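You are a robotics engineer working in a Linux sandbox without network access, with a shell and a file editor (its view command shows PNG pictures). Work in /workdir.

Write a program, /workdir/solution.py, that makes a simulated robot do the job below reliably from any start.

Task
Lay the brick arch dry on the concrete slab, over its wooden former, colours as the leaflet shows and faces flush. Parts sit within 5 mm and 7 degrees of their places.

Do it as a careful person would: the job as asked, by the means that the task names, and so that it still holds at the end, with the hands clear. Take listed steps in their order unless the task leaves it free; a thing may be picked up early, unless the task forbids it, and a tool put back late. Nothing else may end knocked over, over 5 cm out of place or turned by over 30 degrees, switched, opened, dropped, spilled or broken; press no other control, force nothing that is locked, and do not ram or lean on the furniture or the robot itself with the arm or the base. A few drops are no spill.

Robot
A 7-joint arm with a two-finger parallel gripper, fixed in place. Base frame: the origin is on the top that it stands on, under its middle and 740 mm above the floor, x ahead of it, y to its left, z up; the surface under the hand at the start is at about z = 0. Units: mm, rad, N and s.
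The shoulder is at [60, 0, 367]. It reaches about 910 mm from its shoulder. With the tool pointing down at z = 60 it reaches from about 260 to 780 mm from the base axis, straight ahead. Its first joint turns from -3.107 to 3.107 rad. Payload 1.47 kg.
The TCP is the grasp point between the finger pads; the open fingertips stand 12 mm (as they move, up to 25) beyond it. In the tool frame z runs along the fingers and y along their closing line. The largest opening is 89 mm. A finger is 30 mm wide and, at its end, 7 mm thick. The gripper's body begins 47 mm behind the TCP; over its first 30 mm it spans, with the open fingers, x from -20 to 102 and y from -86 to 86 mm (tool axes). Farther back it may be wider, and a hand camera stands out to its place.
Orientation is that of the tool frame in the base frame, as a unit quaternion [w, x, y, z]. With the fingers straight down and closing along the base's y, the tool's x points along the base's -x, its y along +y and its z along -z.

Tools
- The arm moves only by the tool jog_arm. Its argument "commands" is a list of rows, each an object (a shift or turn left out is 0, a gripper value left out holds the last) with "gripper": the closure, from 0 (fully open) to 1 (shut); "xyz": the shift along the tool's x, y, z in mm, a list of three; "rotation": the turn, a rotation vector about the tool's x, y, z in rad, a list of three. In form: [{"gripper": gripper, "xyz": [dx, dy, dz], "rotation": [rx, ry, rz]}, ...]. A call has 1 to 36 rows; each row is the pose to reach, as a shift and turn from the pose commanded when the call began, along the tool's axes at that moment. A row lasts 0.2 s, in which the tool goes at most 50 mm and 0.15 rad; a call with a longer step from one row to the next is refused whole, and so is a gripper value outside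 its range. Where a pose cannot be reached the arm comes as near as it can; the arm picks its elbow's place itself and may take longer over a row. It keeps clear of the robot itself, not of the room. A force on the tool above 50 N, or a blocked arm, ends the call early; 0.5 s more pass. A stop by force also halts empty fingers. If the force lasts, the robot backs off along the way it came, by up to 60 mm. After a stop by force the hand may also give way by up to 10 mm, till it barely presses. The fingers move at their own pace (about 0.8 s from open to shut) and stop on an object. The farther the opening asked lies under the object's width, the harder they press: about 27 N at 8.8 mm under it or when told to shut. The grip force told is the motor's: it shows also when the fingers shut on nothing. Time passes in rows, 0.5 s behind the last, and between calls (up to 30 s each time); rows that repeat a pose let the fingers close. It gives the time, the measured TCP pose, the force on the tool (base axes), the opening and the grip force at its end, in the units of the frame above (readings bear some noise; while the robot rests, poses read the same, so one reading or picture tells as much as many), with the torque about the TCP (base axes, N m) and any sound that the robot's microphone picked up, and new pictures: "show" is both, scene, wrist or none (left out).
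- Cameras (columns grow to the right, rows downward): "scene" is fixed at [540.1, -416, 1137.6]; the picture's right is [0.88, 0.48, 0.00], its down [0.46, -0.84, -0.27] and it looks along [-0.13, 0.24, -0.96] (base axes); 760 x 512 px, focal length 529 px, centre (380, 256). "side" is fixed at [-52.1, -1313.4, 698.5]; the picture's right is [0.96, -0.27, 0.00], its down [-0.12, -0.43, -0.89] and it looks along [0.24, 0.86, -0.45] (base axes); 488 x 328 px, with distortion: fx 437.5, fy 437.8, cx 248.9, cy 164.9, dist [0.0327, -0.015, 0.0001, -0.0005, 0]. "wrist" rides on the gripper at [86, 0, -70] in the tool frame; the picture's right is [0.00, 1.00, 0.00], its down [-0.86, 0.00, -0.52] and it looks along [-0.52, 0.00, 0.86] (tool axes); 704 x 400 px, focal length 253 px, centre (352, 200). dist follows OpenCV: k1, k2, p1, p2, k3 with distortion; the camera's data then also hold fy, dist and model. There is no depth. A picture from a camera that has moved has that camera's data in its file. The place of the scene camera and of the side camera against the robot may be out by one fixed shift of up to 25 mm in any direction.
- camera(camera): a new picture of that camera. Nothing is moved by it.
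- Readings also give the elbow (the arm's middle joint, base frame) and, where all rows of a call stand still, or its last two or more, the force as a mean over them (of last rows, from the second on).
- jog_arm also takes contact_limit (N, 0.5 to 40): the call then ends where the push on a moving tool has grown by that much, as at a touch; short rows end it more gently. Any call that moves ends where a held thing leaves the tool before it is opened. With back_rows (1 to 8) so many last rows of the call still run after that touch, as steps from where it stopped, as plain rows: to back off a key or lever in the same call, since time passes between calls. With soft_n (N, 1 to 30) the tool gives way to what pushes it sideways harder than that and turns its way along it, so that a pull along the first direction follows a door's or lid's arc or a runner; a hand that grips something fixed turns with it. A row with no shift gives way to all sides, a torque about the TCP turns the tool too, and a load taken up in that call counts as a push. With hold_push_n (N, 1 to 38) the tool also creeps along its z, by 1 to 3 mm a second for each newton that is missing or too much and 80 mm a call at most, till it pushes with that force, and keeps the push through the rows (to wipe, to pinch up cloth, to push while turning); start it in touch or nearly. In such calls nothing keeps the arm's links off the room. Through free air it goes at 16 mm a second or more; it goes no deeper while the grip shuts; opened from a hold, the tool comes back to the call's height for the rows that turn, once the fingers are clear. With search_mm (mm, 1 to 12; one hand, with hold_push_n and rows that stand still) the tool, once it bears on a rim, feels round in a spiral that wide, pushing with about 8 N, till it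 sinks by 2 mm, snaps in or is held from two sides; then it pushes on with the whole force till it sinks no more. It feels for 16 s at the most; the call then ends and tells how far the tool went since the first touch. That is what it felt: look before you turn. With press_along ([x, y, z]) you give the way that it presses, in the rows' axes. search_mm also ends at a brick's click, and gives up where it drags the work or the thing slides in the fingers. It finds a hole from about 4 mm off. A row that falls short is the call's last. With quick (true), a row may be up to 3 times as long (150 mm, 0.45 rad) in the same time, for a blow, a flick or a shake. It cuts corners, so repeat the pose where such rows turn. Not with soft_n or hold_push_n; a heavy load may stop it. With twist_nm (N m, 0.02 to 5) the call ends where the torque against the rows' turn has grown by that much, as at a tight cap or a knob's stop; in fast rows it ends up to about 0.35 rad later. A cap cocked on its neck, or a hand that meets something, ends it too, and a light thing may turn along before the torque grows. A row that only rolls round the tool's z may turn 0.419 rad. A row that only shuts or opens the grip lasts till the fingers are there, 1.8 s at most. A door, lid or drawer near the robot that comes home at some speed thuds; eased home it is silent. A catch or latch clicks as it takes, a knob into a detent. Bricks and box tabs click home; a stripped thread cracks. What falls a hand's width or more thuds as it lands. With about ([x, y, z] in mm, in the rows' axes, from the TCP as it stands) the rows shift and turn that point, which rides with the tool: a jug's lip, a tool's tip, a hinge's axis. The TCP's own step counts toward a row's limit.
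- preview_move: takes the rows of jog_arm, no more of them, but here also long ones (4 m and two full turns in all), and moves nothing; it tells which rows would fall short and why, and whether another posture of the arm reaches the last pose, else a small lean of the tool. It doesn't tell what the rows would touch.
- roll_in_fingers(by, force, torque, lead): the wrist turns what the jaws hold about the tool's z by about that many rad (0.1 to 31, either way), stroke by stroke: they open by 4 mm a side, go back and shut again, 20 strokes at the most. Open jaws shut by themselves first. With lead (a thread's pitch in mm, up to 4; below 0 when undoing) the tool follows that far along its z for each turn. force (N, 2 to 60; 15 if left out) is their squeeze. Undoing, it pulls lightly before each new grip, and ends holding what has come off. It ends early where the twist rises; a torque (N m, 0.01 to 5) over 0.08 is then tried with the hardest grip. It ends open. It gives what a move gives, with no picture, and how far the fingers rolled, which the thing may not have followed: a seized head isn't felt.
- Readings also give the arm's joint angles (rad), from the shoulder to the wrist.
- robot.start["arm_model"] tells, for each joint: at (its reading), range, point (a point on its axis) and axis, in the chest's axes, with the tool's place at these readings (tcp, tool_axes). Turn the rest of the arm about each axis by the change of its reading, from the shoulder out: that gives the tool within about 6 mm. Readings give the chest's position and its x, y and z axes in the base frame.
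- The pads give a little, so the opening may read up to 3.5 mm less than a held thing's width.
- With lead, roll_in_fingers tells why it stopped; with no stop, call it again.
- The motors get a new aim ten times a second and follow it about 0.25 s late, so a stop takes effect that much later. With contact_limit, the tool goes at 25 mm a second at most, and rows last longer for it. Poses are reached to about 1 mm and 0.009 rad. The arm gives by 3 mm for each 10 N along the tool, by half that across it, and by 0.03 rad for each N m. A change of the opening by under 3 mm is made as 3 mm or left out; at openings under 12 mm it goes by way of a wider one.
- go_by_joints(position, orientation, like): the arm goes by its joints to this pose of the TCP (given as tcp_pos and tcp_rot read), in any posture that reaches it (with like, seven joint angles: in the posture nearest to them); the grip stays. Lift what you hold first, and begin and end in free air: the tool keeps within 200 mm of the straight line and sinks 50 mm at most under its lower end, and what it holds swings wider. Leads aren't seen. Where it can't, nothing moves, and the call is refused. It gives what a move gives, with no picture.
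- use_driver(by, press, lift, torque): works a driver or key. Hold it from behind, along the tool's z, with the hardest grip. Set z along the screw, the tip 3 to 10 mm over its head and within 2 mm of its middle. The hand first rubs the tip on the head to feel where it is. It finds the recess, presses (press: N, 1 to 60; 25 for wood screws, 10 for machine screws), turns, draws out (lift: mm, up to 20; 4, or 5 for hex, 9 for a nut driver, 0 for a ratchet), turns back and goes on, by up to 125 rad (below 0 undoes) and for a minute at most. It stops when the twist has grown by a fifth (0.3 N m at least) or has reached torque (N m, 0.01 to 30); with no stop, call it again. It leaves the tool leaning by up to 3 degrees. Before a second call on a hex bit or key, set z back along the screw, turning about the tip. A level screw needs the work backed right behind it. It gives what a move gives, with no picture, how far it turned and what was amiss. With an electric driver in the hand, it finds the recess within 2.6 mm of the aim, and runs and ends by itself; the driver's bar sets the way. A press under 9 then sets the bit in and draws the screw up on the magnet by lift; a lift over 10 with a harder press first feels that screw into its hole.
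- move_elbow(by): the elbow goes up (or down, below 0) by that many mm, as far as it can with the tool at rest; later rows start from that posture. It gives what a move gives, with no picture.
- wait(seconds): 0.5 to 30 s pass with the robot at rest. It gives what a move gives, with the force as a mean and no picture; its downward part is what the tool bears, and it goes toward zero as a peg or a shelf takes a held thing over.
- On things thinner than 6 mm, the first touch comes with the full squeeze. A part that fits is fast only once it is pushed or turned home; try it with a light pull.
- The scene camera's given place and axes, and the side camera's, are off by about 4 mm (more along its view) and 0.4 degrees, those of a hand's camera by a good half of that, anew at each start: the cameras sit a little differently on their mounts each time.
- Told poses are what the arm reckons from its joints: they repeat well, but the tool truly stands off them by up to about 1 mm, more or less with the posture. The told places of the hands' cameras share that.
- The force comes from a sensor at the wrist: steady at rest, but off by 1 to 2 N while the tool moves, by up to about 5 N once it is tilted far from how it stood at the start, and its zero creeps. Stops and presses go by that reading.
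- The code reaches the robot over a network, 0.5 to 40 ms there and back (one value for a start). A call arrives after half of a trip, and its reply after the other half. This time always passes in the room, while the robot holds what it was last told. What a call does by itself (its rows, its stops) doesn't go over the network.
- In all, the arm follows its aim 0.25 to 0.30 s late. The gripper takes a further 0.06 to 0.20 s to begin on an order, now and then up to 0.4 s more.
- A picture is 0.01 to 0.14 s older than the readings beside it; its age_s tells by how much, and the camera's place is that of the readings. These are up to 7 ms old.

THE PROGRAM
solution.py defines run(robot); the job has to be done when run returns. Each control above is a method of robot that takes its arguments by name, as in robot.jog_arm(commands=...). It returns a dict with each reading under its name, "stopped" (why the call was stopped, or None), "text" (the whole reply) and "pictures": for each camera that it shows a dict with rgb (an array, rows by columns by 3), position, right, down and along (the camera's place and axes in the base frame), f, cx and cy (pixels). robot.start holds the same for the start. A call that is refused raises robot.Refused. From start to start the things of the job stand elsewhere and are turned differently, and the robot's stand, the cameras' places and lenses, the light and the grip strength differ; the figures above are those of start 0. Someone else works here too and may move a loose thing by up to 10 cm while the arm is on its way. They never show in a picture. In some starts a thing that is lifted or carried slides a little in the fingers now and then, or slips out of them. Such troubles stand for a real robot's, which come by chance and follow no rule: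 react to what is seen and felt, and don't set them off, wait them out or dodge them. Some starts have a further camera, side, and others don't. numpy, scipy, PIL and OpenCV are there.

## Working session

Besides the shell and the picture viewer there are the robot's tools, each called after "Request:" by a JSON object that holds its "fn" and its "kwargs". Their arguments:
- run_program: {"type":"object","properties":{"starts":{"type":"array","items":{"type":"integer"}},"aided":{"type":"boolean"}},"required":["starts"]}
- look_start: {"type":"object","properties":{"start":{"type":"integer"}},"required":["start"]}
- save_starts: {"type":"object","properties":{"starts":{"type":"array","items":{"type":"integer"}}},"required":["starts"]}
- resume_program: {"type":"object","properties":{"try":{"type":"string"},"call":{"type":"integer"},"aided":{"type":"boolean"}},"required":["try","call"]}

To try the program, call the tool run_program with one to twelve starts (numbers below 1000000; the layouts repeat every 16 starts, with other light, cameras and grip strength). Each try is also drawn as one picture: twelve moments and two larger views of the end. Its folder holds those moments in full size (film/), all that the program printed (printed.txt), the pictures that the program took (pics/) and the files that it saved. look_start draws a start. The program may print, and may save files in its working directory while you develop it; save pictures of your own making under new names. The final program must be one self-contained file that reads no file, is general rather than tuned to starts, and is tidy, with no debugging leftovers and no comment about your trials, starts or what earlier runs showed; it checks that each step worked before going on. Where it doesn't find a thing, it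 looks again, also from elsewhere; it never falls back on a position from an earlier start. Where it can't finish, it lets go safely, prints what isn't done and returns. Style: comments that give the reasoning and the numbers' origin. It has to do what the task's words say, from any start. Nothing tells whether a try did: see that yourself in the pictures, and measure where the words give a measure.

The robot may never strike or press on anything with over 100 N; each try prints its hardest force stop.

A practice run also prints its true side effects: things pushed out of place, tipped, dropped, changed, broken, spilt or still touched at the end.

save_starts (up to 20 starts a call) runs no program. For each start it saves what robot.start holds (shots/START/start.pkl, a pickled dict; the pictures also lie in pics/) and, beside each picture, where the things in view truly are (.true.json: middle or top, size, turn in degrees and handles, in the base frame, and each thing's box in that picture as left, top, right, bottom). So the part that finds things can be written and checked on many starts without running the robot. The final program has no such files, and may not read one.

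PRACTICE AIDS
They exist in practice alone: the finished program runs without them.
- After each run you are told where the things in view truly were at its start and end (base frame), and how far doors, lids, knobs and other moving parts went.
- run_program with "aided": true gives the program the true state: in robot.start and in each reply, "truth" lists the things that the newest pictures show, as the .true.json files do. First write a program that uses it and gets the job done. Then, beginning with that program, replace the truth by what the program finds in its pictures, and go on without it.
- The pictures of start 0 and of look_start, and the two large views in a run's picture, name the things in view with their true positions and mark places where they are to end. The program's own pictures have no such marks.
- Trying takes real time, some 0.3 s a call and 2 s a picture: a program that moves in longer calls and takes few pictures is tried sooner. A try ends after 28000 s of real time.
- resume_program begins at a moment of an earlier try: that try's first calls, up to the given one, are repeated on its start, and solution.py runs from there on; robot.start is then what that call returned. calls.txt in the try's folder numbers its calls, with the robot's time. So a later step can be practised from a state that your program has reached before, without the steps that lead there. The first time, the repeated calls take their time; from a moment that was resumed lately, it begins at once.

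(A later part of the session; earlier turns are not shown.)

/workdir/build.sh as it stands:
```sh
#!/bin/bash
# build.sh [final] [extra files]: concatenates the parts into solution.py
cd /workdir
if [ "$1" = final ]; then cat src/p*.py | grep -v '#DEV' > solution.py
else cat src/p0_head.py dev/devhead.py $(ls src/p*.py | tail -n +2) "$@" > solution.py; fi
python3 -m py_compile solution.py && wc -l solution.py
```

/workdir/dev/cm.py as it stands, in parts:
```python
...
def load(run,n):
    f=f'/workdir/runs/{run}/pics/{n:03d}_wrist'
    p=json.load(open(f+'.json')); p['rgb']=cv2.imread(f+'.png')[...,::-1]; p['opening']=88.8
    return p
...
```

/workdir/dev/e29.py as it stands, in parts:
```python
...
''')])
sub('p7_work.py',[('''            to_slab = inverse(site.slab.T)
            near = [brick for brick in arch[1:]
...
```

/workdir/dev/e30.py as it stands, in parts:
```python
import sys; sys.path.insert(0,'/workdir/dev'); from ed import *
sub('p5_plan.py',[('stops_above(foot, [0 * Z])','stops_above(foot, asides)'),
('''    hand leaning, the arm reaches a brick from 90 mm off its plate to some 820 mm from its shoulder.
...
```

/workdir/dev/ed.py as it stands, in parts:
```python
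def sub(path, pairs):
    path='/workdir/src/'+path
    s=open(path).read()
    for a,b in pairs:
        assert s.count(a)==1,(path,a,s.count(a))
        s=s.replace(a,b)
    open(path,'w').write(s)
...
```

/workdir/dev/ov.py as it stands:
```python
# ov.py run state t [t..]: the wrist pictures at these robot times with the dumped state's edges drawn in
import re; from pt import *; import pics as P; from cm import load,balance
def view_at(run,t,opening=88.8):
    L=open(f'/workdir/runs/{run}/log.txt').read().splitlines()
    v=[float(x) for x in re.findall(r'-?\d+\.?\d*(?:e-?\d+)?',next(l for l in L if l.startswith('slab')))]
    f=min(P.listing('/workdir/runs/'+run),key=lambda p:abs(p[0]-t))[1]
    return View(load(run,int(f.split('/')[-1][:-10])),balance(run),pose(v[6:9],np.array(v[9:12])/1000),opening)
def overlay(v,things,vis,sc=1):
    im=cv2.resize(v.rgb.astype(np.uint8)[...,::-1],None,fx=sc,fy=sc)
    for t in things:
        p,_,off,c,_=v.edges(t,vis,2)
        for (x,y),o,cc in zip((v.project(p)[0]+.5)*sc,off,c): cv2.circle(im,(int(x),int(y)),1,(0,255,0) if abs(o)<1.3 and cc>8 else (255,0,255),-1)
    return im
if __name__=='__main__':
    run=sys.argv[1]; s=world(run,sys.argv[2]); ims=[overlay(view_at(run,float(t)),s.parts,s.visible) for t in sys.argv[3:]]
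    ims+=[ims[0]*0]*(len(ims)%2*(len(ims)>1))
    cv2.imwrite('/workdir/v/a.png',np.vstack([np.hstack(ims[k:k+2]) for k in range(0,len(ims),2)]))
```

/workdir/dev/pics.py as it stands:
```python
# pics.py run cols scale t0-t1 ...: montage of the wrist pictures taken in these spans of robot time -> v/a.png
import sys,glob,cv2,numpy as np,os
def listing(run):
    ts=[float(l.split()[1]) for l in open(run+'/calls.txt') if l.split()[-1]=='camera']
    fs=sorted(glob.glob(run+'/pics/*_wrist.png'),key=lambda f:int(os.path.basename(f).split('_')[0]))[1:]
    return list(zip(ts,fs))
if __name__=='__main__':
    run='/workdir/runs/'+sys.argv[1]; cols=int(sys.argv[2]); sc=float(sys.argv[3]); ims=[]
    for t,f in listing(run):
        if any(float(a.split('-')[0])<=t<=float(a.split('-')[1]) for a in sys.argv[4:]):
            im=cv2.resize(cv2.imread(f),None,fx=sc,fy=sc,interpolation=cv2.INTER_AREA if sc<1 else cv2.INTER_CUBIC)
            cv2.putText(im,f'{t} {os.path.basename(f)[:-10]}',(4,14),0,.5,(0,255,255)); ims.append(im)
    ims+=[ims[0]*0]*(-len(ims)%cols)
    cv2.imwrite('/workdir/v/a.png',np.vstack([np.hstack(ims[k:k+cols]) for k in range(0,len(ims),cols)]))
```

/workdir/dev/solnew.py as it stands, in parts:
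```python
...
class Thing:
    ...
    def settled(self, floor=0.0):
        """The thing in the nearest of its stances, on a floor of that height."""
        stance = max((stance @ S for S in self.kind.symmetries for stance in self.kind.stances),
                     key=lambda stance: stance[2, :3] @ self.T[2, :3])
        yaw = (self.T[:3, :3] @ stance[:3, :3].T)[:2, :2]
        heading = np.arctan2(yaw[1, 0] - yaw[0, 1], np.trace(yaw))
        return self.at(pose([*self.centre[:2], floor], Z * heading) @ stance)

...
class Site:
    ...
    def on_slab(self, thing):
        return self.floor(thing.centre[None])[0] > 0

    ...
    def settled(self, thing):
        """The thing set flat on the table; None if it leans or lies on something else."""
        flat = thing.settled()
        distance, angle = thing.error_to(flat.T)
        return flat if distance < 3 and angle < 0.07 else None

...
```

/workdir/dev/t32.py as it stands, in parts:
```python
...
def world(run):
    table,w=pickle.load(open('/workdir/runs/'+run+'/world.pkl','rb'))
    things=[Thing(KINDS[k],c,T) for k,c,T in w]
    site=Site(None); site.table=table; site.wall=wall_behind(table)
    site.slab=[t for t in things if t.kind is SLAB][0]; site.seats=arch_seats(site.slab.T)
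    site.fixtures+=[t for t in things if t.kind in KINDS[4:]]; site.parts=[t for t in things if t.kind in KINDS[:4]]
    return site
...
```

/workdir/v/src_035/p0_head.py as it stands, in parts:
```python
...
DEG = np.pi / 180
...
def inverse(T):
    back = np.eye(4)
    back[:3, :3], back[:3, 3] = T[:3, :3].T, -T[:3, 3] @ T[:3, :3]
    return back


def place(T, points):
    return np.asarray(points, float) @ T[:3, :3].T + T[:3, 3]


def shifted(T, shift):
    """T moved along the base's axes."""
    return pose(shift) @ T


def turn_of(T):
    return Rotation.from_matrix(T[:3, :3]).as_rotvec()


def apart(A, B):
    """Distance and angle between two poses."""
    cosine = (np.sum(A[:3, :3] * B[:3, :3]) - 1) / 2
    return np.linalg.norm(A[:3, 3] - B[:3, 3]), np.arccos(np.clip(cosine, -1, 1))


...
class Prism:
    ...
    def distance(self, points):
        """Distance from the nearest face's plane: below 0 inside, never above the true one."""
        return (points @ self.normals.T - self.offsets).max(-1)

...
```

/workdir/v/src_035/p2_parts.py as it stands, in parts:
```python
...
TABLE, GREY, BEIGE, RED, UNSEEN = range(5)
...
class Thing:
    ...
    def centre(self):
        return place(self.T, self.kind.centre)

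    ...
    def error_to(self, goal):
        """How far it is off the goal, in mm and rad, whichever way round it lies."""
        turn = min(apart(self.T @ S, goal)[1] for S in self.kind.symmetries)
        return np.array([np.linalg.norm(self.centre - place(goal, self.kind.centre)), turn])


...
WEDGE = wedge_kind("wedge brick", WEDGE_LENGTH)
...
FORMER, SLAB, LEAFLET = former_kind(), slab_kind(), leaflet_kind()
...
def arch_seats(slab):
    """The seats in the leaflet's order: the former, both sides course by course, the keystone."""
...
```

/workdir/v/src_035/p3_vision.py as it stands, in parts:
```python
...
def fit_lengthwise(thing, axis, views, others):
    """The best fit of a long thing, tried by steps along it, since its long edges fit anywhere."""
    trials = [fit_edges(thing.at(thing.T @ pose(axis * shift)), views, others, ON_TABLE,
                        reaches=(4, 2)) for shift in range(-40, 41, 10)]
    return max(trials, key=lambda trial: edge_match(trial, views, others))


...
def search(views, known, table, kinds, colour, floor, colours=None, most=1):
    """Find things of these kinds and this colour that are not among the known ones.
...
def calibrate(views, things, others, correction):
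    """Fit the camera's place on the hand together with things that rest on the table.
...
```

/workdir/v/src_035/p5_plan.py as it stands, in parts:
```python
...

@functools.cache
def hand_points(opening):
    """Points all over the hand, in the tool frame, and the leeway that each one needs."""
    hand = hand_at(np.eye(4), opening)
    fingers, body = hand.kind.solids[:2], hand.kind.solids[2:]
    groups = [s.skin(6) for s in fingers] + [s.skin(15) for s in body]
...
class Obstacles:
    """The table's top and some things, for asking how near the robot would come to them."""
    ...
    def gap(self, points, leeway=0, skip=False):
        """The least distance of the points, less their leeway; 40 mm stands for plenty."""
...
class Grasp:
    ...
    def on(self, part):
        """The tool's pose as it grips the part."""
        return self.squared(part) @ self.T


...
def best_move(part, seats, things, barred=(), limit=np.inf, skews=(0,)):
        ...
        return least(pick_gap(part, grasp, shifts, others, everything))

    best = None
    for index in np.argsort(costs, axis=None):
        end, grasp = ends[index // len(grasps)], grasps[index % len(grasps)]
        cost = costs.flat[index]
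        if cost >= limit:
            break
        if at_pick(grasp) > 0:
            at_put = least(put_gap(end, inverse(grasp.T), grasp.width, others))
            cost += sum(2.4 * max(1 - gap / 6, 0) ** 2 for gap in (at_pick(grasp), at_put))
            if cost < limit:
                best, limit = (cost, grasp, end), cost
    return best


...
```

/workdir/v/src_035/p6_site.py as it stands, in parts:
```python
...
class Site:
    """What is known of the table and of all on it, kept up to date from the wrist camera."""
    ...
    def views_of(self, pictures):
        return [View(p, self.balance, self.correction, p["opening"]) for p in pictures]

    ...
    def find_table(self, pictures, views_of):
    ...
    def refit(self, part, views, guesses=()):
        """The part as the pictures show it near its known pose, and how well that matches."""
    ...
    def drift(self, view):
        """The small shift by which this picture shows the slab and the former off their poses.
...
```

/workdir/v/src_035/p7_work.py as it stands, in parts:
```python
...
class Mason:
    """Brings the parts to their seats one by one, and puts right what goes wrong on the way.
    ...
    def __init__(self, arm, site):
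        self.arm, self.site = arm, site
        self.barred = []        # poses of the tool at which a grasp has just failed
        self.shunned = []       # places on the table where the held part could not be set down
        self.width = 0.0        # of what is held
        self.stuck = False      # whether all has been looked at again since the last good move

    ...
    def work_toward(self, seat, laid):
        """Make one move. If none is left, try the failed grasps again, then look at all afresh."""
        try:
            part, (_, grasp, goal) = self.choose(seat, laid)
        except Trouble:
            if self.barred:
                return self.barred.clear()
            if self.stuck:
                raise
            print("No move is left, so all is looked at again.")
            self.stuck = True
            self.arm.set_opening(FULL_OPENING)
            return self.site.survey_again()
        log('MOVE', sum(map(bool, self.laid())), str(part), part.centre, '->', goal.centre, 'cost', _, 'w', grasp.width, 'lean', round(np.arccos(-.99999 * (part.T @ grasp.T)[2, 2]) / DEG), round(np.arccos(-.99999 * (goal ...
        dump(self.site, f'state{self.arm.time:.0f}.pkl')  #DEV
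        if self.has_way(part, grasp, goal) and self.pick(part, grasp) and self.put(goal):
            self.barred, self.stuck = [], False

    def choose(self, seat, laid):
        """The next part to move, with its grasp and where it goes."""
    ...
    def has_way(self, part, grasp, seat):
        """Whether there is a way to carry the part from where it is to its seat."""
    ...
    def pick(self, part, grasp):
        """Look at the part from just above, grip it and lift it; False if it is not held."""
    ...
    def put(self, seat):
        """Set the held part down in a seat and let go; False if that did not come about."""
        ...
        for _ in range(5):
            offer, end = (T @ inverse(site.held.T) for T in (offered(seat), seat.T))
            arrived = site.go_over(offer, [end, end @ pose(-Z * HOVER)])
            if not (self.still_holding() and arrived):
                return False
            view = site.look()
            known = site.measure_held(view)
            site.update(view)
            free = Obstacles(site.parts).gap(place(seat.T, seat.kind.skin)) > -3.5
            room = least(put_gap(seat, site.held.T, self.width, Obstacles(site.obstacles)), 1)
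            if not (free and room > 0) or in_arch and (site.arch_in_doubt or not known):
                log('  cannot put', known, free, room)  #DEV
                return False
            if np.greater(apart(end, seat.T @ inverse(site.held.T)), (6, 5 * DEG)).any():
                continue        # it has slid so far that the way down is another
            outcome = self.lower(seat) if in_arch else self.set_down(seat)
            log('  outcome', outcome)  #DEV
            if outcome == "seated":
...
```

```bash
cd /workdir; cmp solution.py v/final_035.py && echo "solution.py is final_035"; python3 - <<'E'
import sys,json; sys.path.insert(0,'dev')
from pics import listing
L=listing('/workdir/runs/035_start1429'); print(len(L))
for t,f in L:
    if 400<t<720:
        d=json.load(open(f[:-4]+'.json')); print(t,f.split('/')[-1][:-10],d['position'],d['along'])
E
```

```text
solution.py is final_035
326
405.8 334 [184.0, -427.0, 214.5] [0.0479, -0.1475, -0.9879]
428.0 348 [162.7, -289.0, 167.4] [0.6678, 0.6668, -0.3308]
430.7 350 [185.9, -248.1, 163.7] [0.6726, 0.6831, -0.2846]
432.6 352 [194.6, -238.7, 142.7] [0.6751, 0.6786, -0.2895]
438.9 357 [158.3, -276.7, 198.6] [0.6752, 0.6792, -0.2877]
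448.1 364 [592.8, 194.8, 193.4] [0.1147, 0.3415, -0.9328]
461.8 375 [376.6, -56.8, 290.5] [0.46, 0.4662, -0.7557]
463.6 377 [374.8, -57.6, 267.9] [0.463, 0.463, -0.7558]
465.4 379 [373.2, -58.5, 244.7] [0.4632, 0.4632, -0.7556]
472.6 385 [364.9, -71.4, 318.7] [0.4556, 0.4693, -0.7565]
479.5 391 [57.6, -464.6, 164.3] [0.1102, 0.6464, -0.755]
494.8 402 [254.2, -281.6, 295.2] [0.2512, 0.2483, -0.9355]
498.1 405 [254.6, -281.6, 355.4] [0.2513, 0.2484, -0.9355]
506.6 412 [230.8, -434.0, 204.6] [-0.5533, 0.358, -0.7521]
518.4 418 [243.8, -441.5, 163.8] [-0.5555, 0.3541, -0.7523]
527.1 425 [99.6, -350.6, 193.2] [0.3062, -0.1913, -0.9326]
542.5 435 [374.4, -163.0, 264.4] [-0.4691, -0.4686, -0.7486]
545.8 437 [374.0, -163.0, 324.2] [-0.4692, -0.469, -0.7483]
555.0 445 [86.9, -340.4, 234.4] [0.3044, -0.1967, -0.932]
567.0 451 [97.1, -348.4, 193.2] [0.305, -0.2023, -0.9306]
571.8 457 [97.5, -348.9, 194.0] [0.3007, -0.1918, -0.9342]
587.9 468 [375.3, -162.0, 264.7] [-0.4722, -0.4685, -0.7467]
591.1 470 [374.4, -162.3, 324.6] [-0.4727, -0.4688, -0.7462]
600.5 477 [85.7, -340.2, 234.1] [0.3055, -0.1994, -0.9311]
612.2 483 [96.0, -346.7, 193.6] [0.3119, -0.2052, -0.9277]
619.9 489 [215.0, -424.3, 181.1] [-0.4199, 0.2776, -0.8641]
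634.9 499 [269.1, -269.1, 306.5] [0.1291, 0.135, -0.9824]
638.1 501 [268.3, -269.4, 366.9] [0.1295, 0.1353, -0.9823]
645.9 508 [219.9, -426.4, 219.9] [-0.4387, 0.2793, -0.8542]
657.6 515 [220.5, -426.7, 182.1] [-0.4362, 0.2777, -0.8559]
665.5 520 [99.8, -350.4, 194.1] [0.3059, -0.1913, -0.9327]
680.9 530 [374.1, -162.5, 264.4] [-0.4692, -0.467, -0.7495]
684.1 532 [374.0, -162.5, 324.9] [-0.4693, -0.4667, -0.7497]
693.3 540 [85.8, -339.6, 234.5] [0.3008, -0.2006, -0.9324]
705.2 546 [97.9, -347.4, 193.4] [0.3008, -0.197, -0.9332]
710.1 552 [96.1, -347.1, 194.3] [0.3043, -0.1912, -0.9333]
```

View /workdir/runs/035_start1429/film.png

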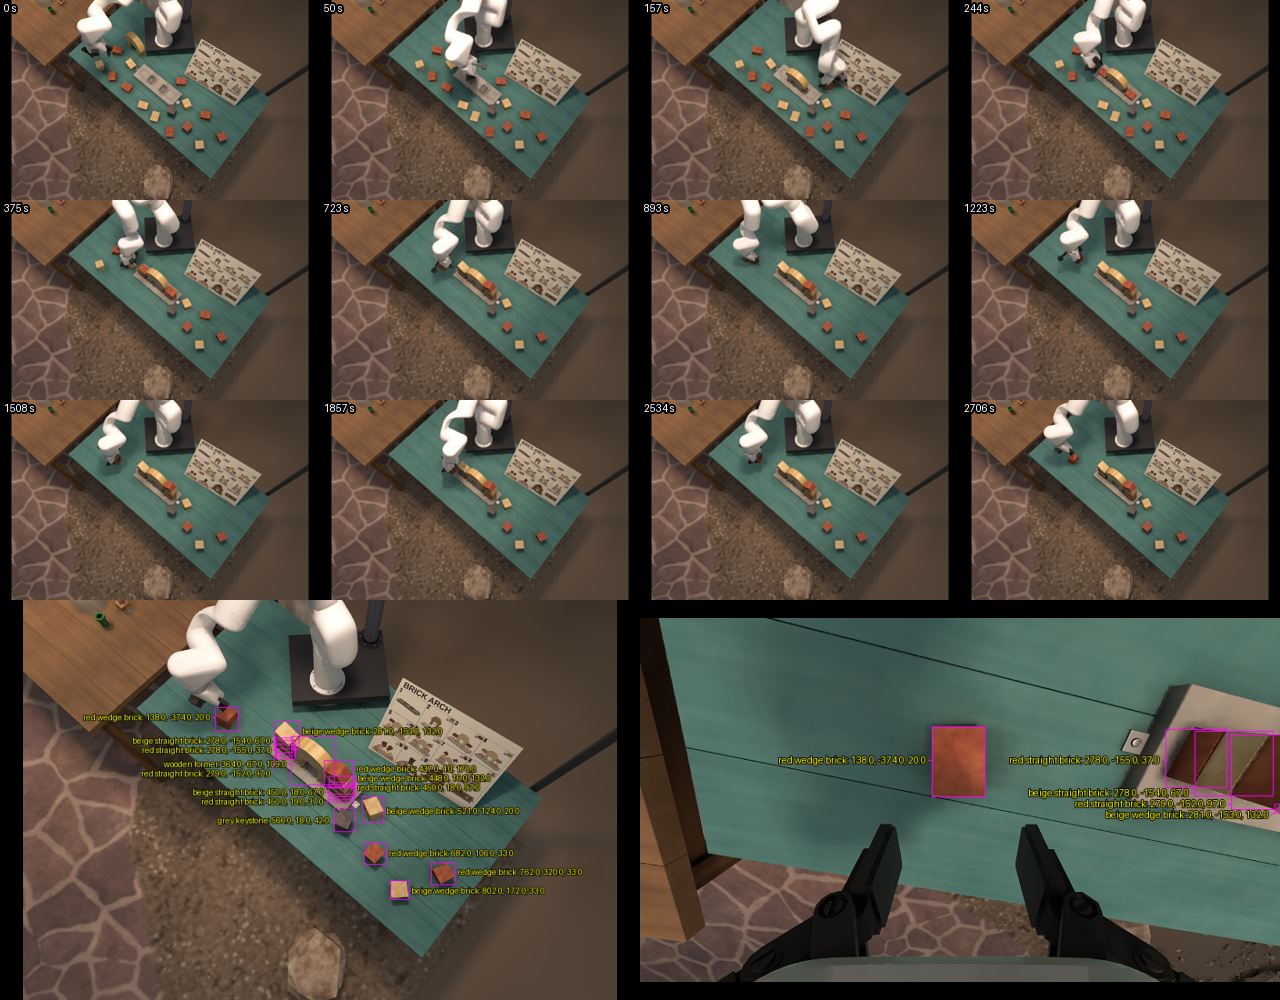

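```bash
cd /workdir && python3 dev/pics.py 035_start1429 3 0.8 427-440 479-499 542-546 634-636
```

```text
(no output)
```

View /workdir/v/a.png

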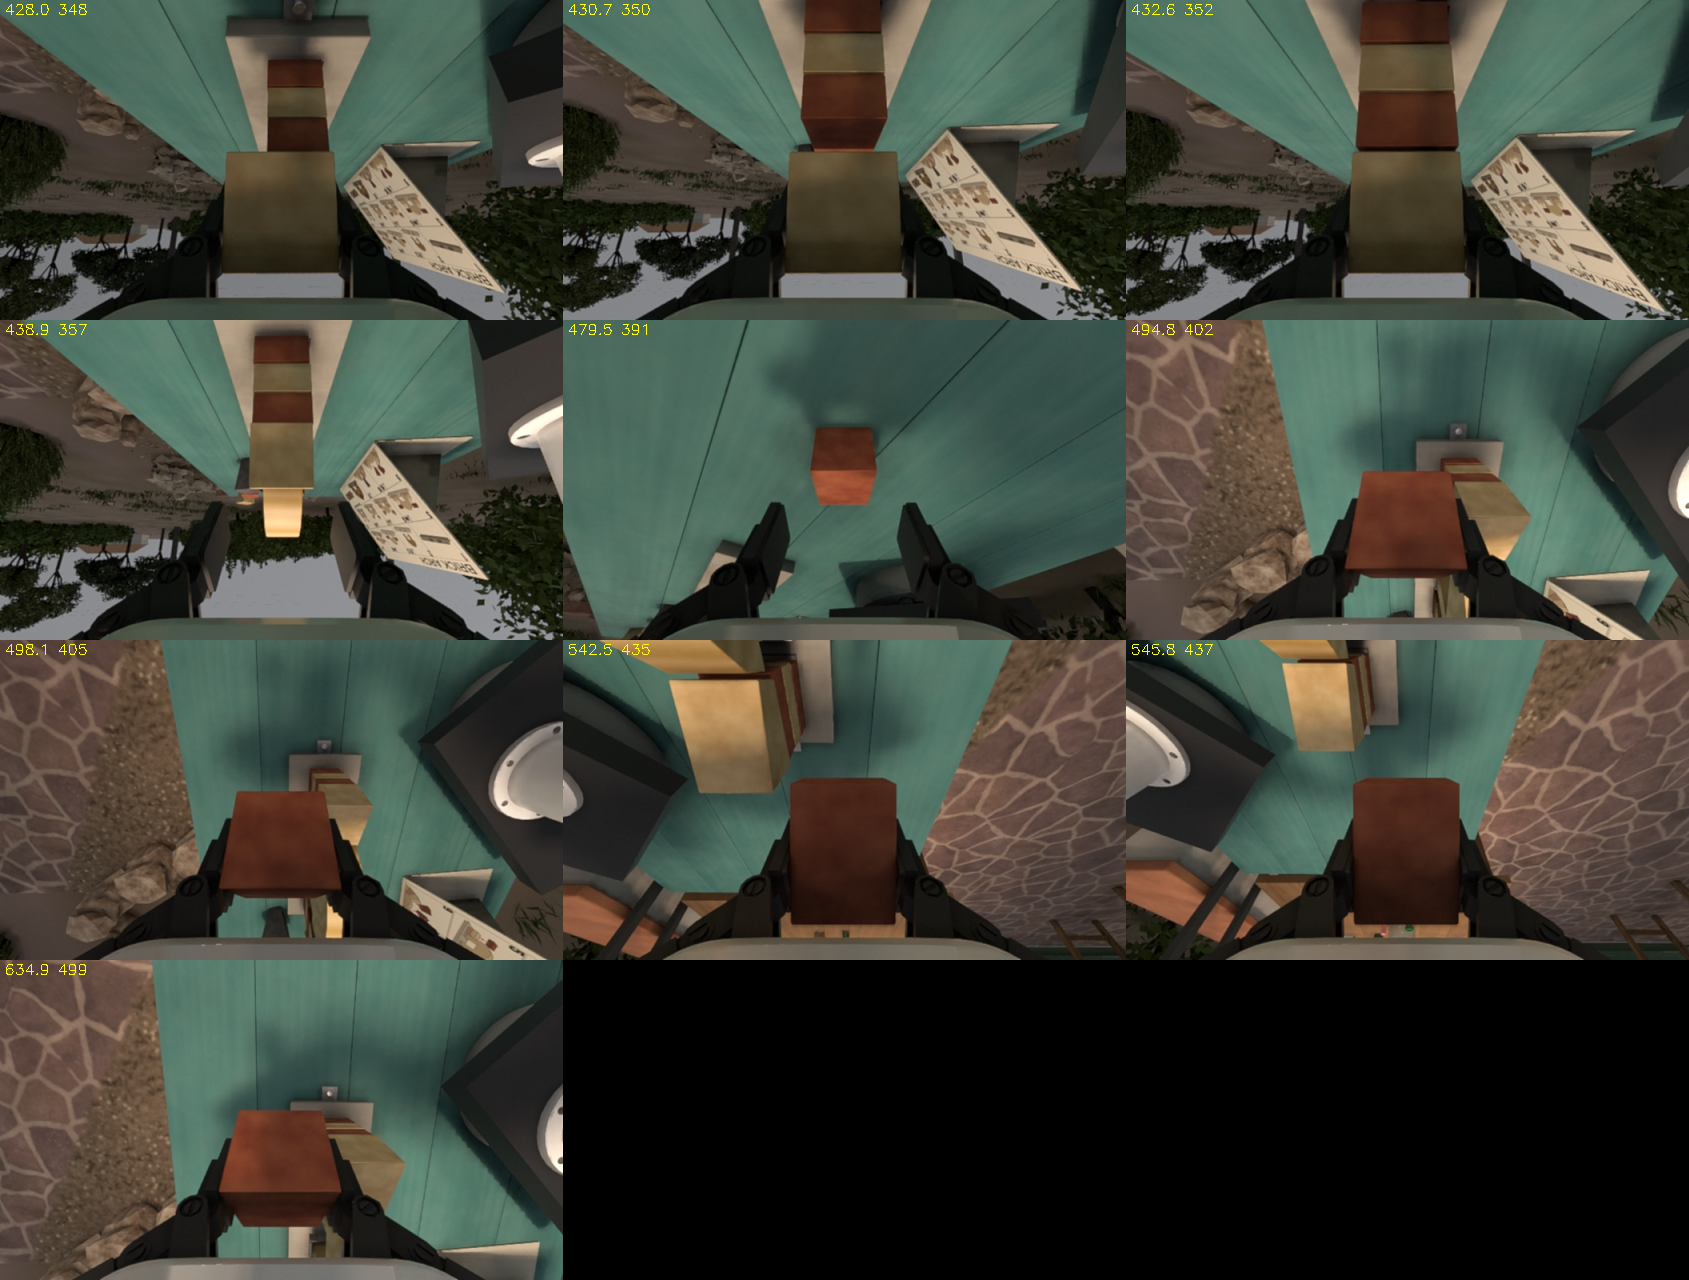

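```bash
cd /workdir && ls dev; cat dev/devhead.py; cat dev/t12.py | head -40
```

```text
carry.py
cm.py
col.py
devhead.py
drops.py
e1.py
e10.py
e11.py
e12.py
e13.py
e14.py
e15.py
e16.py
e17.py
e18.py
e19.py
e2.py
e20.py
e21.py
e22.py
e23.py
e24.py
e25.py
e26.py
e27.py
e28.py
e29.py
e3.py
e30.py
e4.py
e5.py
e6.py
e7.py
e8.py
e9.py
ed.py
exp1.py
fz.py
hand.py
hue.py
hue2.py
hue3.py
hue4.py
hue5.py
inject.py
inject2.py
it.py
it2.py
kin0.py
m1.py
m2.py
m3.py
meas.py
mkheld.py
mont.py
ov.py
pics.py
pt.py
rt.py
sol32.py
soldev.py
solnew.py
summ.py
survey_run.py
t.py
t1.py
t10.py
t11.py
t12.py
t13.py
t14.py
t14b.py
t15.py
t16.py
t17.py
t18.py
t19.py
t2.py
t20.py
t21.py
t22.py
t23.py
t24.py
t25.py
t26.py
t27.py
t3.py
t30.py
t31.py
t32.py
t33.py
t34.py
t35.py
t36.py
t37.py
t38.py
t39.py
t4.py
t40.py
t41.py
t42.py
t43.py
t44.py
t45.py
t5.py
t6.py
t7.py
t8.py
t9.py
th.py
th2.py
unused.py
vt.py
vt2.py
w7.py
why.py
x.npy

DEBUG = False
import time as _time
np.set_printoptions(precision=2, suppress=True, linewidth=200, legacy='1.25')
def log(*a):
    with open('log.txt', 'a') as f:
        print(*[round(x, 2) if isinstance(x, float) else x for x in a], file=f)
T0 = _time.time()
def dump(site, name):
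    import pickle
    if site.table is not None:
        pickle.dump((site.table, [([STRAIGHT, WEDGE, KEYSTONE, FORMER, SLAB, LEAFLET].index(k.kind), k.colour, k.T) for k in site.visible[2:]]), open(name, 'wb'))
# t12.py k n globs: replay check_arch after each drop near the arch
from ov import *
jobs=[]
for run in [os.path.basename(r) for a in sys.argv[3:] for r in sorted(glob.glob('/workdir/runs/'+a))]:
    L=open(f'/workdir/runs/{run}/log.txt').read().splitlines(); t=0; drop=None; mv=None
    for i,l in enumerate(L):
        w=l.split()
        if not w: continue
        if w[0]=='jog': t=float(w[2] if w[1]=='swing' else w[1])
        if w[0]=='MOVE': mv=(t,[float(x) for x in re.findall(r'-?\d+\.?\d*',l.split('[')[1])[:3]],int(w[1])); drop=None
        if w[0]=='DROPPED': drop=t
        if w[0]=='ARCH' and drop:
            nxt=next((x.split()[1] for x in L[i:] if x.startswith('MOVE')),'-'); fnd=L[i+1].split()[1] if L[i+1].startswith('found') else '16'
            jobs.append((run,mv,drop,t,nxt,fnd)); drop=None
one=sys.argv[2]=='at'
if one: solution.log=print; solution.DEBUG=True
for run,(t0,c,k),ta,tb,nxt,fnd in ([j for j in jobs if abs(j[2]-int(sys.argv[1]))<2] if one else jobs[int(sys.argv[1])::int(sys.argv[2])]):
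    st=min(glob.glob(f'/workdir/runs/{run}/state*.pkl'),key=lambda f:abs(int(f.split('state')[-1][:-4])-t0))
    s=world(run,os.path.basename(st)[:-4]); n0=len(s.parts); s.parts.remove(min(s.parts,key=lambda p:np.linalg.norm(p.centre-c)))
    views=[view_at(run,t) for t,f in P.listing('/workdir/runs/'+run) if ta<t<=tb+1.0]
    t1=time.time(); old=list(s.parts); s.check_arch(views); laid=sum(map(bool,Mason(None,s).laid()))
    print(run,round(ta),'before',k,n0,'then',nxt,fnd,'now',laid,len(s.parts),'' if (str(laid),str(len(s.parts)))==(nxt,fnd) else '<<<',[(str(p),p.centre.round().tolist()) for p in s.parts if p not in old][:3],round(time.time()-t1),flush=True)
    if one:
        ims=[overlay(v,s.parts,s.visible)[40:340,130:580] for v in views[:6]]; ims+=[ims[0]*0]*(6-len(ims))
        cv2.imwrite('/workdir/v/a.png',np.vstack([np.hstack(ims[:3]),np.hstack(ims[3:])]))
```

```bash
cd /workdir && cat dev/ov.py; echo ----; cat dev/survey_run.py; echo ----; cat dev/rt.py | head -50; echo; grep -n -B1 -A3 -E "^(NEAR_FLAT|NEARBY|ON_BED|ON_FLANK|DRIFT|IN_FINGERS|UNTURNED)" src/p3_vision.py | head -60; python3 - <<'E'
import sys,json; sys.path.insert(0,'dev')
from pics import listing
print([t for t,f in listing('/workdir/runs/035_start1429')][:34])
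E
```

```text
# ov.py run state t [t..]: the wrist pictures at these robot times with the dumped state's edges drawn in
import re; from pt import *; import pics as P; from cm import load,balance
def view_at(run,t,opening=88.8):
    L=open(f'/workdir/runs/{run}/log.txt').read().splitlines()
    v=[float(x) for x in re.findall(r'-?\d+\.?\d*(?:e-?\d+)?',next(l for l in L if l.startswith('slab')))]
    f=min(P.listing('/workdir/runs/'+run),key=lambda p:abs(p[0]-t))[1]
    return View(load(run,int(f.split('/')[-1][:-10])),balance(run),pose(v[6:9],np.array(v[9:12])/1000),opening)
def overlay(v,things,vis,sc=1):
    im=cv2.resize(v.rgb.astype(np.uint8)[...,::-1],None,fx=sc,fy=sc)
    for t in things:
        p,_,off,c,_=v.edges(t,vis,2)
        for (x,y),o,cc in zip((v.project(p)[0]+.5)*sc,off,c): cv2.circle(im,(int(x),int(y)),1,(0,255,0) if abs(o)<1.3 and cc>8 else (255,0,255),-1)
    return im
if __name__=='__main__':
    run=sys.argv[1]; s=world(run,sys.argv[2]); ims=[overlay(view_at(run,float(t)),s.parts,s.visible) for t in sys.argv[3:]]
    ims+=[ims[0]*0]*(len(ims)%2*(len(ims)>1))
    cv2.imwrite('/workdir/v/a.png',np.vstack([np.hstack(ims[k:k+2]) for k in range(0,len(ims),2)]))
----

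def run(robot):
    arm=Arm(robot)
    pics=[]
    def go(T):
        a=arm.polar(); b=to_polar(T)
        arm.follow(swing(a,b)+[T])
        pics.append(robot.camera(camera='wrist')['pictures']['wrist'])
        log(arm.reply['t'],arm.reply['stopped'],apart(T,arm.tool),arm.joints,joints_for(T))
    T=shifted(arm.tool,Z*(380-arm.tool[2,3])); arm.follow(straight(arm.tool,T))
    def ring(b,r,lean): return aimed_at(np.array([60+r*np.cos(b),r*np.sin(b),0]),480,b,lean)
    bs=np.linspace(85,-115,8)*DEG
    for b in bs: go(ring(b,270,.15))
    bal=np.median([h for h in (table_hue(p['rgb']) for p in pics) if h],0)
    table=table_outline([View(p,bal,opening=88.9) for p in pics])
    for b in bs[::-1]:
        if inside_table(table,[60+480*np.cos(b),480*np.sin(b),0])>-30: go(ring(b,610,.5))
    views=[View(p,bal,opening=88.9) for p in pics]
    table=table_outline(views)
    slab=search(views,[STAND],table,[SLAB],GREY,lambda p:0*p[:,0],None,1)
    print(len(pics),[s.centre for s in slab])
    if slab:
        c=slab[0].centre; b=np.arctan2(c[1],c[0]-60)
        for h,lean in ((1.5,.1),(1.5,.8),(0,.5),(-1.5,.8),(-1.5,.1)):
            for d in range(300,600,10):
                T=aimed_at(c,d,b+h,lean)
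                if T[2,3]>305: break
            if joints_for(T) is not None: go(T)
            else: log('unreachable',h,lean)
----
# rt.py k n: carry routes of all layouts: margin to the table's edge, height above what lies below, share over the slab
from pt import *
RUNS=['012_start%d'%k for k in range(6)]+['013_start%d'%k for k in range(6,16)]
def moves(run):
    f=f'/workdir/v/moves_{run}.pkl'; site=world(run); m=Mason(None,site)
    plan=pickle.load(open(f,'rb')) if os.path.exists(f) else []; fresh=not plan
    for n in range(40):
        laid=m.laid()
        if all(laid): break
        if fresh:
            part,(c,g,end)=m.choose(site.seats[laid.index(None)],laid); plan.append((site.parts.index(part),g,end.T,end.way_out))
        k,g,T,w=plan[n]; part=site.parts[k]; end=Seat(part.kind,part.colour,T,w)
        yield site,part,g,end
        part.T=end.T if site.on_slab(end) else part.at(end.T).settled().T
    pickle.dump(plan,open(f,'wb'))
def carry(site,part,g,end):
    start=shifted(g.on(part),way_off(part)[-1]); goal=offered(end)@g.T; load=part.at(inverse(g.T))
    r=route(start,None,goal,g.width,load,[t for t in site.obstacles if t is not part],site.table)
    if not r: return None
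    up,qs=r; qs=[joints_for(up),*qs]; mid=[links(q)[0] for a,b in zip(qs,qs[1:]) for q in joint_steps(a,b)]; carry.n=len(qs)-1; carry.end=mid[-1][2,3]-goal[2,3]
    return [start,*straight(start,up),*mid,*straight(mid[-1],goal)],load
if __name__=='__main__':
    for run in RUNS[int(sys.argv[1])::int(sys.argv[2])]:
        out=[]; t0=time.time()
        for site,part,g,end in moves(run):
            c=carry(site,part,g,end)
            if not c: out.append('NONE'); continue
            P=np.array([place(T@c[1].T,part.kind.centre) for T in c[0]]); m=inside_table(site.table,P)
            over=np.array([site.slab.distance(p*[1,1,0])<25 for p in P]); seg=np.r_[0,np.linalg.norm(np.diff(P,axis=0),axis=1)]
            out.append(f'{m.min():.0f}{"*" if m.min()<min(m[0],90)-10 else ""}/{P[:,2].max()-end.centre[2]:.0f}/{carry.end:.0f}/{carry.n}')
        print(run[9:],' '.join(out),round(time.time()-t0),flush=True)

199-# Seen again: a part anywhere, a part on the table, and the slab.
200:NEARBY = np.array([4, 4, 4, 0.06, 0.06, 0.06])
201:NEAR_FLAT = np.array([20, 20, 0.3, 0.003, 0.003, 0.5])
202:DRIFT = np.array([0.7, 0.7, 0.4, 0.0007, 0.0007, 0.002])
203-# In its own axes: a brick in a pier, and a wedge in the ring.
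204:ON_BED = np.array([3, 3, 0.4, 0.005, 0.005, 0.045])
205:ON_FLANK = np.array([0.4, 3, 3, 0.045, 0.005, 0.005])
206-# In the tool's axes: a part between the pads can only slide along them and turn on them.
207:IN_FINGERS = np.array([10, 1, 10, 0.01, 0.3, 0.01])
208-# Seen edge-on, the former's round crown tells next to nothing of a turn about its own axis, y.
209:UNTURNED = np.array([1, 1, 1, 1, 0.007, 1])
210-
211-
212-def fit_edges(thing, views, others, spread, axes=None, reaches=(3, 2, 1.5, 1, 1)):
[6.2, 8.3, 11.8, 17.5, 20.4, 21.7, 23.9, 26.1, 28.4, 30.8, 34.6, 38.6, 48.5, 51.7, 55.5, 59.0, 63.4, 96.2, 112.0, 116.9, 123.7, 127.7, 131.6, 135.6, 141.7, 152.5, 162.6, 166.5, 169.7, 173.3, 175.4, 183.8, 194.7, 198.9]
```

```bash
cd /workdir && grep -n -A62 "^def fit_edges" src/p3_vision.py; grep -n -A22 "^def merit" src/p3_vision.py; grep -n -A22 "^class View" src/p3_vision.py
```

```text
212:def fit_edges(thing, views, others, spread, axes=None, reaches=(3, 2, 1.5, 1, 1)):
213-    """The thing, moved till its edges lie on those in the pictures."""
214-    axes = pose(thing.centre) if axes is None else axes
215-    start, so_far = inverse(axes) @ thing.T, np.zeros(6)
216-    for reach in reaches:
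217-        points, slope, offsets, contrast, _ = map(
218-            np.concatenate, zip(*(view.edges(thing, others, reach) for view in views)))
219-        rows = motion_rows(points, slope, shifted(axes, axes[:3, :3] @ so_far[:3]))
220-        so_far = so_far + solve(rows, offsets, contrast, reach, spread, so_far)
221-        thing = thing.at(axes @ pose(so_far[:3], so_far[3:]) @ start)
222-    return thing
223-
224-
225-def edge_match(thing, views, others):
226-    """The share of a thing's visible edges that the pictures show within 1.3 pixels.
227-
228-    An inner edge between two faces that are lit alike does not show, so it counts little.
229-    """
230-    _, _, offsets, contrast, outer = map(
231-        np.concatenate, zip(*(view.edges(thing, others, 2) for view in views)))
232-    found = (abs(offsets) < 1.3) & (contrast > 8)
233-    return found.sum() / (np.where(found | outer, 1, 0.4).sum() + 5)
234-
235-
236-def fit_lengthwise(thing, axis, views, others):
237-    """The best fit of a long thing, tried by steps along it, since its long edges fit anywhere."""
238-    trials = [fit_edges(thing.at(thing.T @ pose(axis * shift)), views, others, ON_TABLE,
239-                        reaches=(4, 2)) for shift in range(-40, 41, 10)]
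240-    return max(trials, key=lambda trial: edge_match(trial, views, others))
241-
242-
243-def colour_shares(thing, views, others):
244-    """How much of each colour the pictures show where the thing should be in plain sight.
245-
246-    A few points prove nothing, so the shares add up to 1 only where there are many.
247-    """
248-    counts = np.zeros(UNSEEN + 1)
249-    skin = place(thing.T, thing.kind.skin)
250-    for view in views:
251-        if view.shows(skin).any():
252-            plain = view.outline([thing], -3) & ~view.outline(view.hand, 7)
253-            points = skin[view.sample(plain, skin) & ~thing.hides(view.eye, skin, -0.2)]
254-            for other in view.in_line_with(thing, others):
255-                points = points[~other.hides(view.eye, points, 3)]
256-            counts += np.bincount(view.sample(view.colours, points), minlength=UNSEEN + 1)
257-    return counts[:UNSEEN] / (counts[:UNSEEN].sum() + 2)
258-
259-
260-def merit(thing, views, others):
261-    """How well the pictures bear a pose out: its edge match, less its share of wrong colours.
262-
263-    A right pose in plain sight comes to about 0.9, and one with only its long edges right to
264-    about 0.5. The thresholds that are used with this measure lie between the two.
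265-    """
266-    share = colour_shares(thing, views, others)
267-    return edge_match(thing, views, others) - share @ wrongness([thing.colour])
268-
269-
270-# The slab is sought before the camera's mount is known, the leaflet only as an obstacle.
271-LEAST_MATCH = {SLAB: 0.55, LEAFLET: 0.1, FORMER: 0.55}
272-
273-
274-class Evidence:
260:def merit(thing, views, others):
261-    """How well the pictures bear a pose out: its edge match, less its share of wrong colours.
262-
263-    A right pose in plain sight comes to about 0.9, and one with only its long edges right to
264-    about 0.5. The thresholds that are used with this measure lie between the two.
265-    """
266-    share = colour_shares(thing, views, others)
267-    return edge_match(thing, views, others) - share @ wrongness([thing.colour])
268-
269-
270-# The slab is sought before the camera's mount is known, the leaflet only as an obstacle.
271-LEAST_MATCH = {SLAB: 0.55, LEAFLET: 0.1, FORMER: 0.55}
272-
273-
274-class Evidence:
275-    """How much of the right colour, less how much of a wrong one, a pose's outline holds.
276-
277-    Sums along the picture's rows turn the sum over an outline into one along its rim.
278-    """
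279-
280-    def __init__(self, views, colours, known, table=None):
281-        self.views = views
282-        self.weights = [view.evidence(colours, known, table) for view in views]
28:class View:
29-    """One picture, with each pixel sorted by its colour."""
30-
31-    def __init__(self, picture, balance, correction=np.eye(4), opening=None):
32-        self.rgb = picture["rgb"].astype(np.float32)
33-        self.told = frame(picture["position"], picture["right"], picture["down"], picture["along"])
34-        self.camera = self.told @ correction
35-        self.tool = self.told @ inverse(MOUNT)
36-        self.focal, self.middle = picture["f"], np.array([picture["cx"], picture["cy"]]) - 0.5
37-        self.size = np.array(self.rgb.shape[1::-1])
38-        # Against the table, red lies at (0.95, 0.25), beige and wood at (0.53, 0.28), and stone,
39-        # concrete and metal at (0.45, 0). The borders are drawn about halfway between, and
40-        # slanted, because shade may be bluish and then lowers both hues by up to 0.2.
41-        warm, yellow, _ = hues(picture["rgb"])
42-        warm, yellow = warm - balance[0], yellow - balance[1]
43-        borders = [(warm < 0.23 + 0.6 * np.minimum(yellow, 0)) & (yellow < 0.2),
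44-                   warm > 0.65 + 0.3 * yellow, yellow > 0.3 * warm - 0.03]
45-        self.colours = np.select(borders, [TABLE, RED, BEIGE], GREY).astype(np.uint8)
46-        self.hand = []
47-        if opening is not None:
48-            self.size[1] -= 22      # the gripper's body may show along the lower edge
49-            self.colours[self.size[1]:] = UNSEEN
50-            self.hand = [Thing(Kind("fingers", hand_at(self.tool, opening).kind.solids[:4]), GREY,
```

```bash
cd /workdir && cat > dev/t46.py <<'E'
# replay of a FINAL run's measurements from its pictures
import sys,json; sys.path.insert(0,'/workdir/dev'); from t32 import *
from pics import listing
def pic(f,opening):
    d=json.load(open(f[:-4]+'.json')); d={k:np.array(v) if isinstance(v,list) else v for k,v in d.items()}
    return dict(d,rgb=cv2.imread(f)[:,:,::-1].copy(),opening=opening)
def surveyed(run,n_tour,n_round):
    L=listing('/workdir/runs/'+run); site=Site(None); P=[pic(f,88.8) for t,f in L[:n_tour+n_round]]
    views=site.find_table(P[:n_tour],site.views_of)
    leaflet=search(views,site.fixtures,site.table,[LEAFLET],GREY,site.floor,[GREY,BEIGE,RED])[0]
    slab=search(views,site.fixtures+[leaflet],site.table,[SLAB],GREY,site.floor)[0]
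    site.fixtures+=[leaflet,slab]; views+=site.views_of(P[n_tour:]); slab.T=fit_lengthwise(slab,X,views,[leaflet]).T
    site.correction=calibrate(views,[slab],site.fixtures,site.correction); site.slab,site.seats=slab,arch_seats(slab.T)
    at=lambda t,o: site.views_of([pic(min(L,key=lambda p:abs(p[0]-t))[1],o)])[0]
    return site,at
if __name__=='__main__':
    site,at=surveyed('035_start1429',12,5); print('slab',site.slab.T[:3,3],turn_of(site.slab.T))
    S.log=print; k=min((7,8),key=lambda k:site.seats[k].centre[0]); seat=site.seats[k]; print('seat',k,seat.centre)
    site.parts=[Thing(s.kind,s.colour,s.T) for s in site.seats[:9]]
    for dz in (0,1,2):
        part=site.parts[k]; part.T=shifted(seat.T,dz*seat.way_out); v=at(438.9,64); seen,m=site.refit(part,[v]); part.T=inverse(site.drift(v))@seen.T
        print('in seat frame',(inverse(seat.T)@part.T)[:3,3],turn_of(inverse(seat.T)@part.T)/DEG,'error',part.error_to(seat.T)/[1,DEG],'gap to next seat',Obstacles([part]).gap(place(site.seats[k+2].T,WEDGE.skin)))
E
python3 dev/t46.py solnew
```

```text
slab [364.88 -68.    18.57] [-0.    0.    0.79]
seat 8 [ 280.86 -152.22  129.91]
  refit beige wedge brick [ 281.   -152.19  132.28] moved [0.14 0.03 2.37] 3.954230636747947 match 0.9528301886792453 False
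  drift [1.06 1.23 0.22] [-0.07  0.04  0.04] 0.8727272727272727
in seat frame [-2.16  1.3   1.32] [-0.29  3.94 -0.18] error [2.69 3.96] gap to next seat -3.295443340444251
  refit beige wedge brick [ 280.97 -152.21  132.32] moved [0.45 0.35 1.53] 4.00257330453195 match 0.9523809523809523 False
  drift [1.06 1.23 0.22] [-0.07  0.04  0.04] 0.8727272727272727
in seat frame [-2.19  1.3   1.36] [-0.29  3.99 -0.18] error [2.73 4.01] gap to next seat -3.3444664198666487
  refit beige wedge brick [ 280.95 -152.22  132.36] moved [0.76 0.67 0.69] 4.050909239441448 match 0.9528301886792453 False
  drift [1.07 1.23 0.22] [-0.07  0.04  0.04] 0.8819875776397516
in seat frame [-2.23  1.29  1.4 ] [-0.31  4.04 -0.18] error [2.77 4.05] gap to next seat -3.3943679292966635
```

```bash
cd /workdir && cat > dev/e33.py <<'E'
from ed import *
sub('p7_work.py',[
("""        self.barred = []        # poses of the tool at which a grasp has just failed
""","""        self.barred = []        # poses of the tool at which taking or laying has just failed
"""),
("""        if self.has_way(part, grasp, goal) and self.pick(part, grasp) and self.put(goal):
            self.barred, self.stuck = [], False
""","""        if self.has_way(part, grasp, goal) and self.pick(part, grasp):
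            if self.put(goal):
                self.barred, self.stuck = [], False
            elif self.site.held:    # another grip gives another posture and another view there
                self.barred.append(goal.T @ grasp.T)
"""),
("""            free = Obstacles(site.parts).gap(place(seat.T, seat.kind.skin)) > -3.5
""","""            # Well laid neighbours may seem to reach into the seat; they are felt for instead.
            laid, skin = self.laid(), place(seat.T, seat.kind.skin)
            free = all(part.distance(skin).min() > -3.5 for part in site.parts if part not in laid)
""")])
sub('p5_plan.py',[
("""    @functools.cache
    def at_pick(grasp):
        if any(np.less(apart(grasp.on(part), tool), (25, 0.15)).all() for tool in barred):
            return -np.inf
""","""    def is_barred(tool):
        return any(np.less(apart(tool, failed), (25, 0.15)).all() for failed in barred)

    @functools.cache
    def at_pick(grasp):
        if is_barred(grasp.on(part)):
            return -np.inf
"""),
("""        if at_pick(grasp) > 0:
""","""        if at_pick(grasp) > 0 and not is_barred(end.T @ grasp.T):
""")])
E
(cd dev && python3 e33.py) && ./build.sh >/dev/null && cp solution.py dev/solnew.py; cp v/final_035.py solution.py; grep -n -A8 "def distance" src/p0_head.py
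cat > dev/t47.py <<'E'
# a refused placement: does another grip follow, for each seat?
import sys; sys.path.insert(0,'/workdir/dev'); from t32 import *
site=world(RUNS[int(sys.argv[2])]); m=Mason(None,site)
for _ in range(22):
    laid=m.laid()
    if all(laid): break
    k=laid.index(None); part,(c,g,end)=m.choose(site.seats[k],laid); out=[round(float(c),1)]
    if site.on_slab(end):
        m.barred=[end.T@g.T]
        for _ in range(2):
            try: p2,(c2,g2,e2)=m.choose(site.seats[k],laid)
            except Trouble: out.append('none'); break
            out.append((round(float(c2),1),'seat' if site.on_slab(e2) else 'aside',round(apart(e2.T@g2.T,end.T@g.T)[1]/DEG))); m.barred.append(e2.T@g2.T)
        print(k,*out,flush=True)
    m.barred=[]; part.T=end.T if site.on_slab(end) else part.at(end.T).settled().T
E
python3 dev/t47.py solnew 5 > v/o1.txt 2>&1 & python3 dev/t47.py solnew 7 > v/o2.txt 2>&1; wait; paste v/o1.txt v/o2.txt
```

```text
90:    def distance(self, points):
91-        """Distance from the nearest face's plane: below 0 inside, never above the true one."""
92-        return (points @ self.normals.T - self.offsets).max(-1)
93-
94-    def hides(self, eye, points, grow):
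95-        """Which points lie behind this solid, grown by so many mm, as seen from the eye."""
96-        room = self.offsets + grow - self.normals @ eye
97-        rate = (points - eye) @ self.normals.T
98-        at = room / np.where(abs(rate) < 1e-9, 1e-9, rate)
0 0.3 (0.3, 'seat', 180) (0.3, 'seat', 180)	0 0.3 (0.3, 'seat', 180) (0.4, 'seat', 10)
1 1.1 (1.2, 'seat', 10) (1.8, 'seat', 10)	1 1.1 (1.2, 'seat', 10) (1.5, 'seat', 10)
2 1.1 (1.2, 'seat', 10) (1.6, 'seat', 10)	2 1.1 (1.3, 'seat', 10) (1.6, 'seat', 10)
3 0.8 (1.1, 'seat', 10) (1.4, 'seat', 10)	3 0.9 (1.2, 'seat', 10) (1.5, 'seat', 10)
4 0.9 (1.1, 'seat', 10) (1.4, 'seat', 10)	4 0.8 (1.1, 'seat', 10) (1.3, 'seat', 10)
5 0.8 (0.9, 'seat', 10) (1.2, 'seat', 10)	5 0.8 (0.9, 'seat', 10) (1.2, 'seat', 180)
6 0.8 (0.9, 'seat', 10) (1.1, 'seat', 180)	6 0.8 (0.9, 'seat', 10) (1.1, 'seat', 180)
7 0.4 (0.5, 'seat', 10) (0.5, 'seat', 10)	7 1.4 (1.5, 'seat', 10) (1.5, 'seat', 180)
8 1.4 (1.5, 'seat', 10) (1.5, 'seat', 180)	8 0.9 (0.4, 'seat', 180) (1.3, 'seat', 180)
9 0.4 (0.4, 'seat', 180) (0.5, 'seat', 180)	9 0.4 (0.4, 'seat', 180) (0.4, 'seat', 180)
10 0.4 (0.5, 'seat', 10) (0.5, 'seat', 10)	10 0.4 (0.4, 'seat', 180) (0.5, 'seat', 10)
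11 1.9 (2.7, 'seat', 40) (0.4, 'aside', 18)	11 0.6 (0.6, 'seat', 10) (0.8, 'seat', 180)
12 0.6 (0.6, 'seat', 180) (0.7, 'seat', 180)	12 0.5 (0.5, 'seat', 180) (0.6, 'seat', 180)
13 0.4 (0.4, 'seat', 180) (0.4, 'seat', 180)	13 0.3 (0.3, 'seat', 180) (0.4, 'seat', 10)
14 0.5 (0.5, 'seat', 180) (0.5, 'seat', 180)	14 0.4 (0.4, 'seat', 180) (0.5, 'seat', 10)
15 0.2 (0.2, 'seat', 180) (0.3, 'seat', 180)	15 0.3 (0.3, 'seat', 180) (0.4, 'seat', 180)
```

```bash
cd /workdir && ./build.sh final; awk 'length>100' solution.py; python3 dev/unused.py; cp solution.py v/final_036.py; rm -rf v/src_036; cp -r src v/src_036
```

```text
2277 solution.py
unused def run
```

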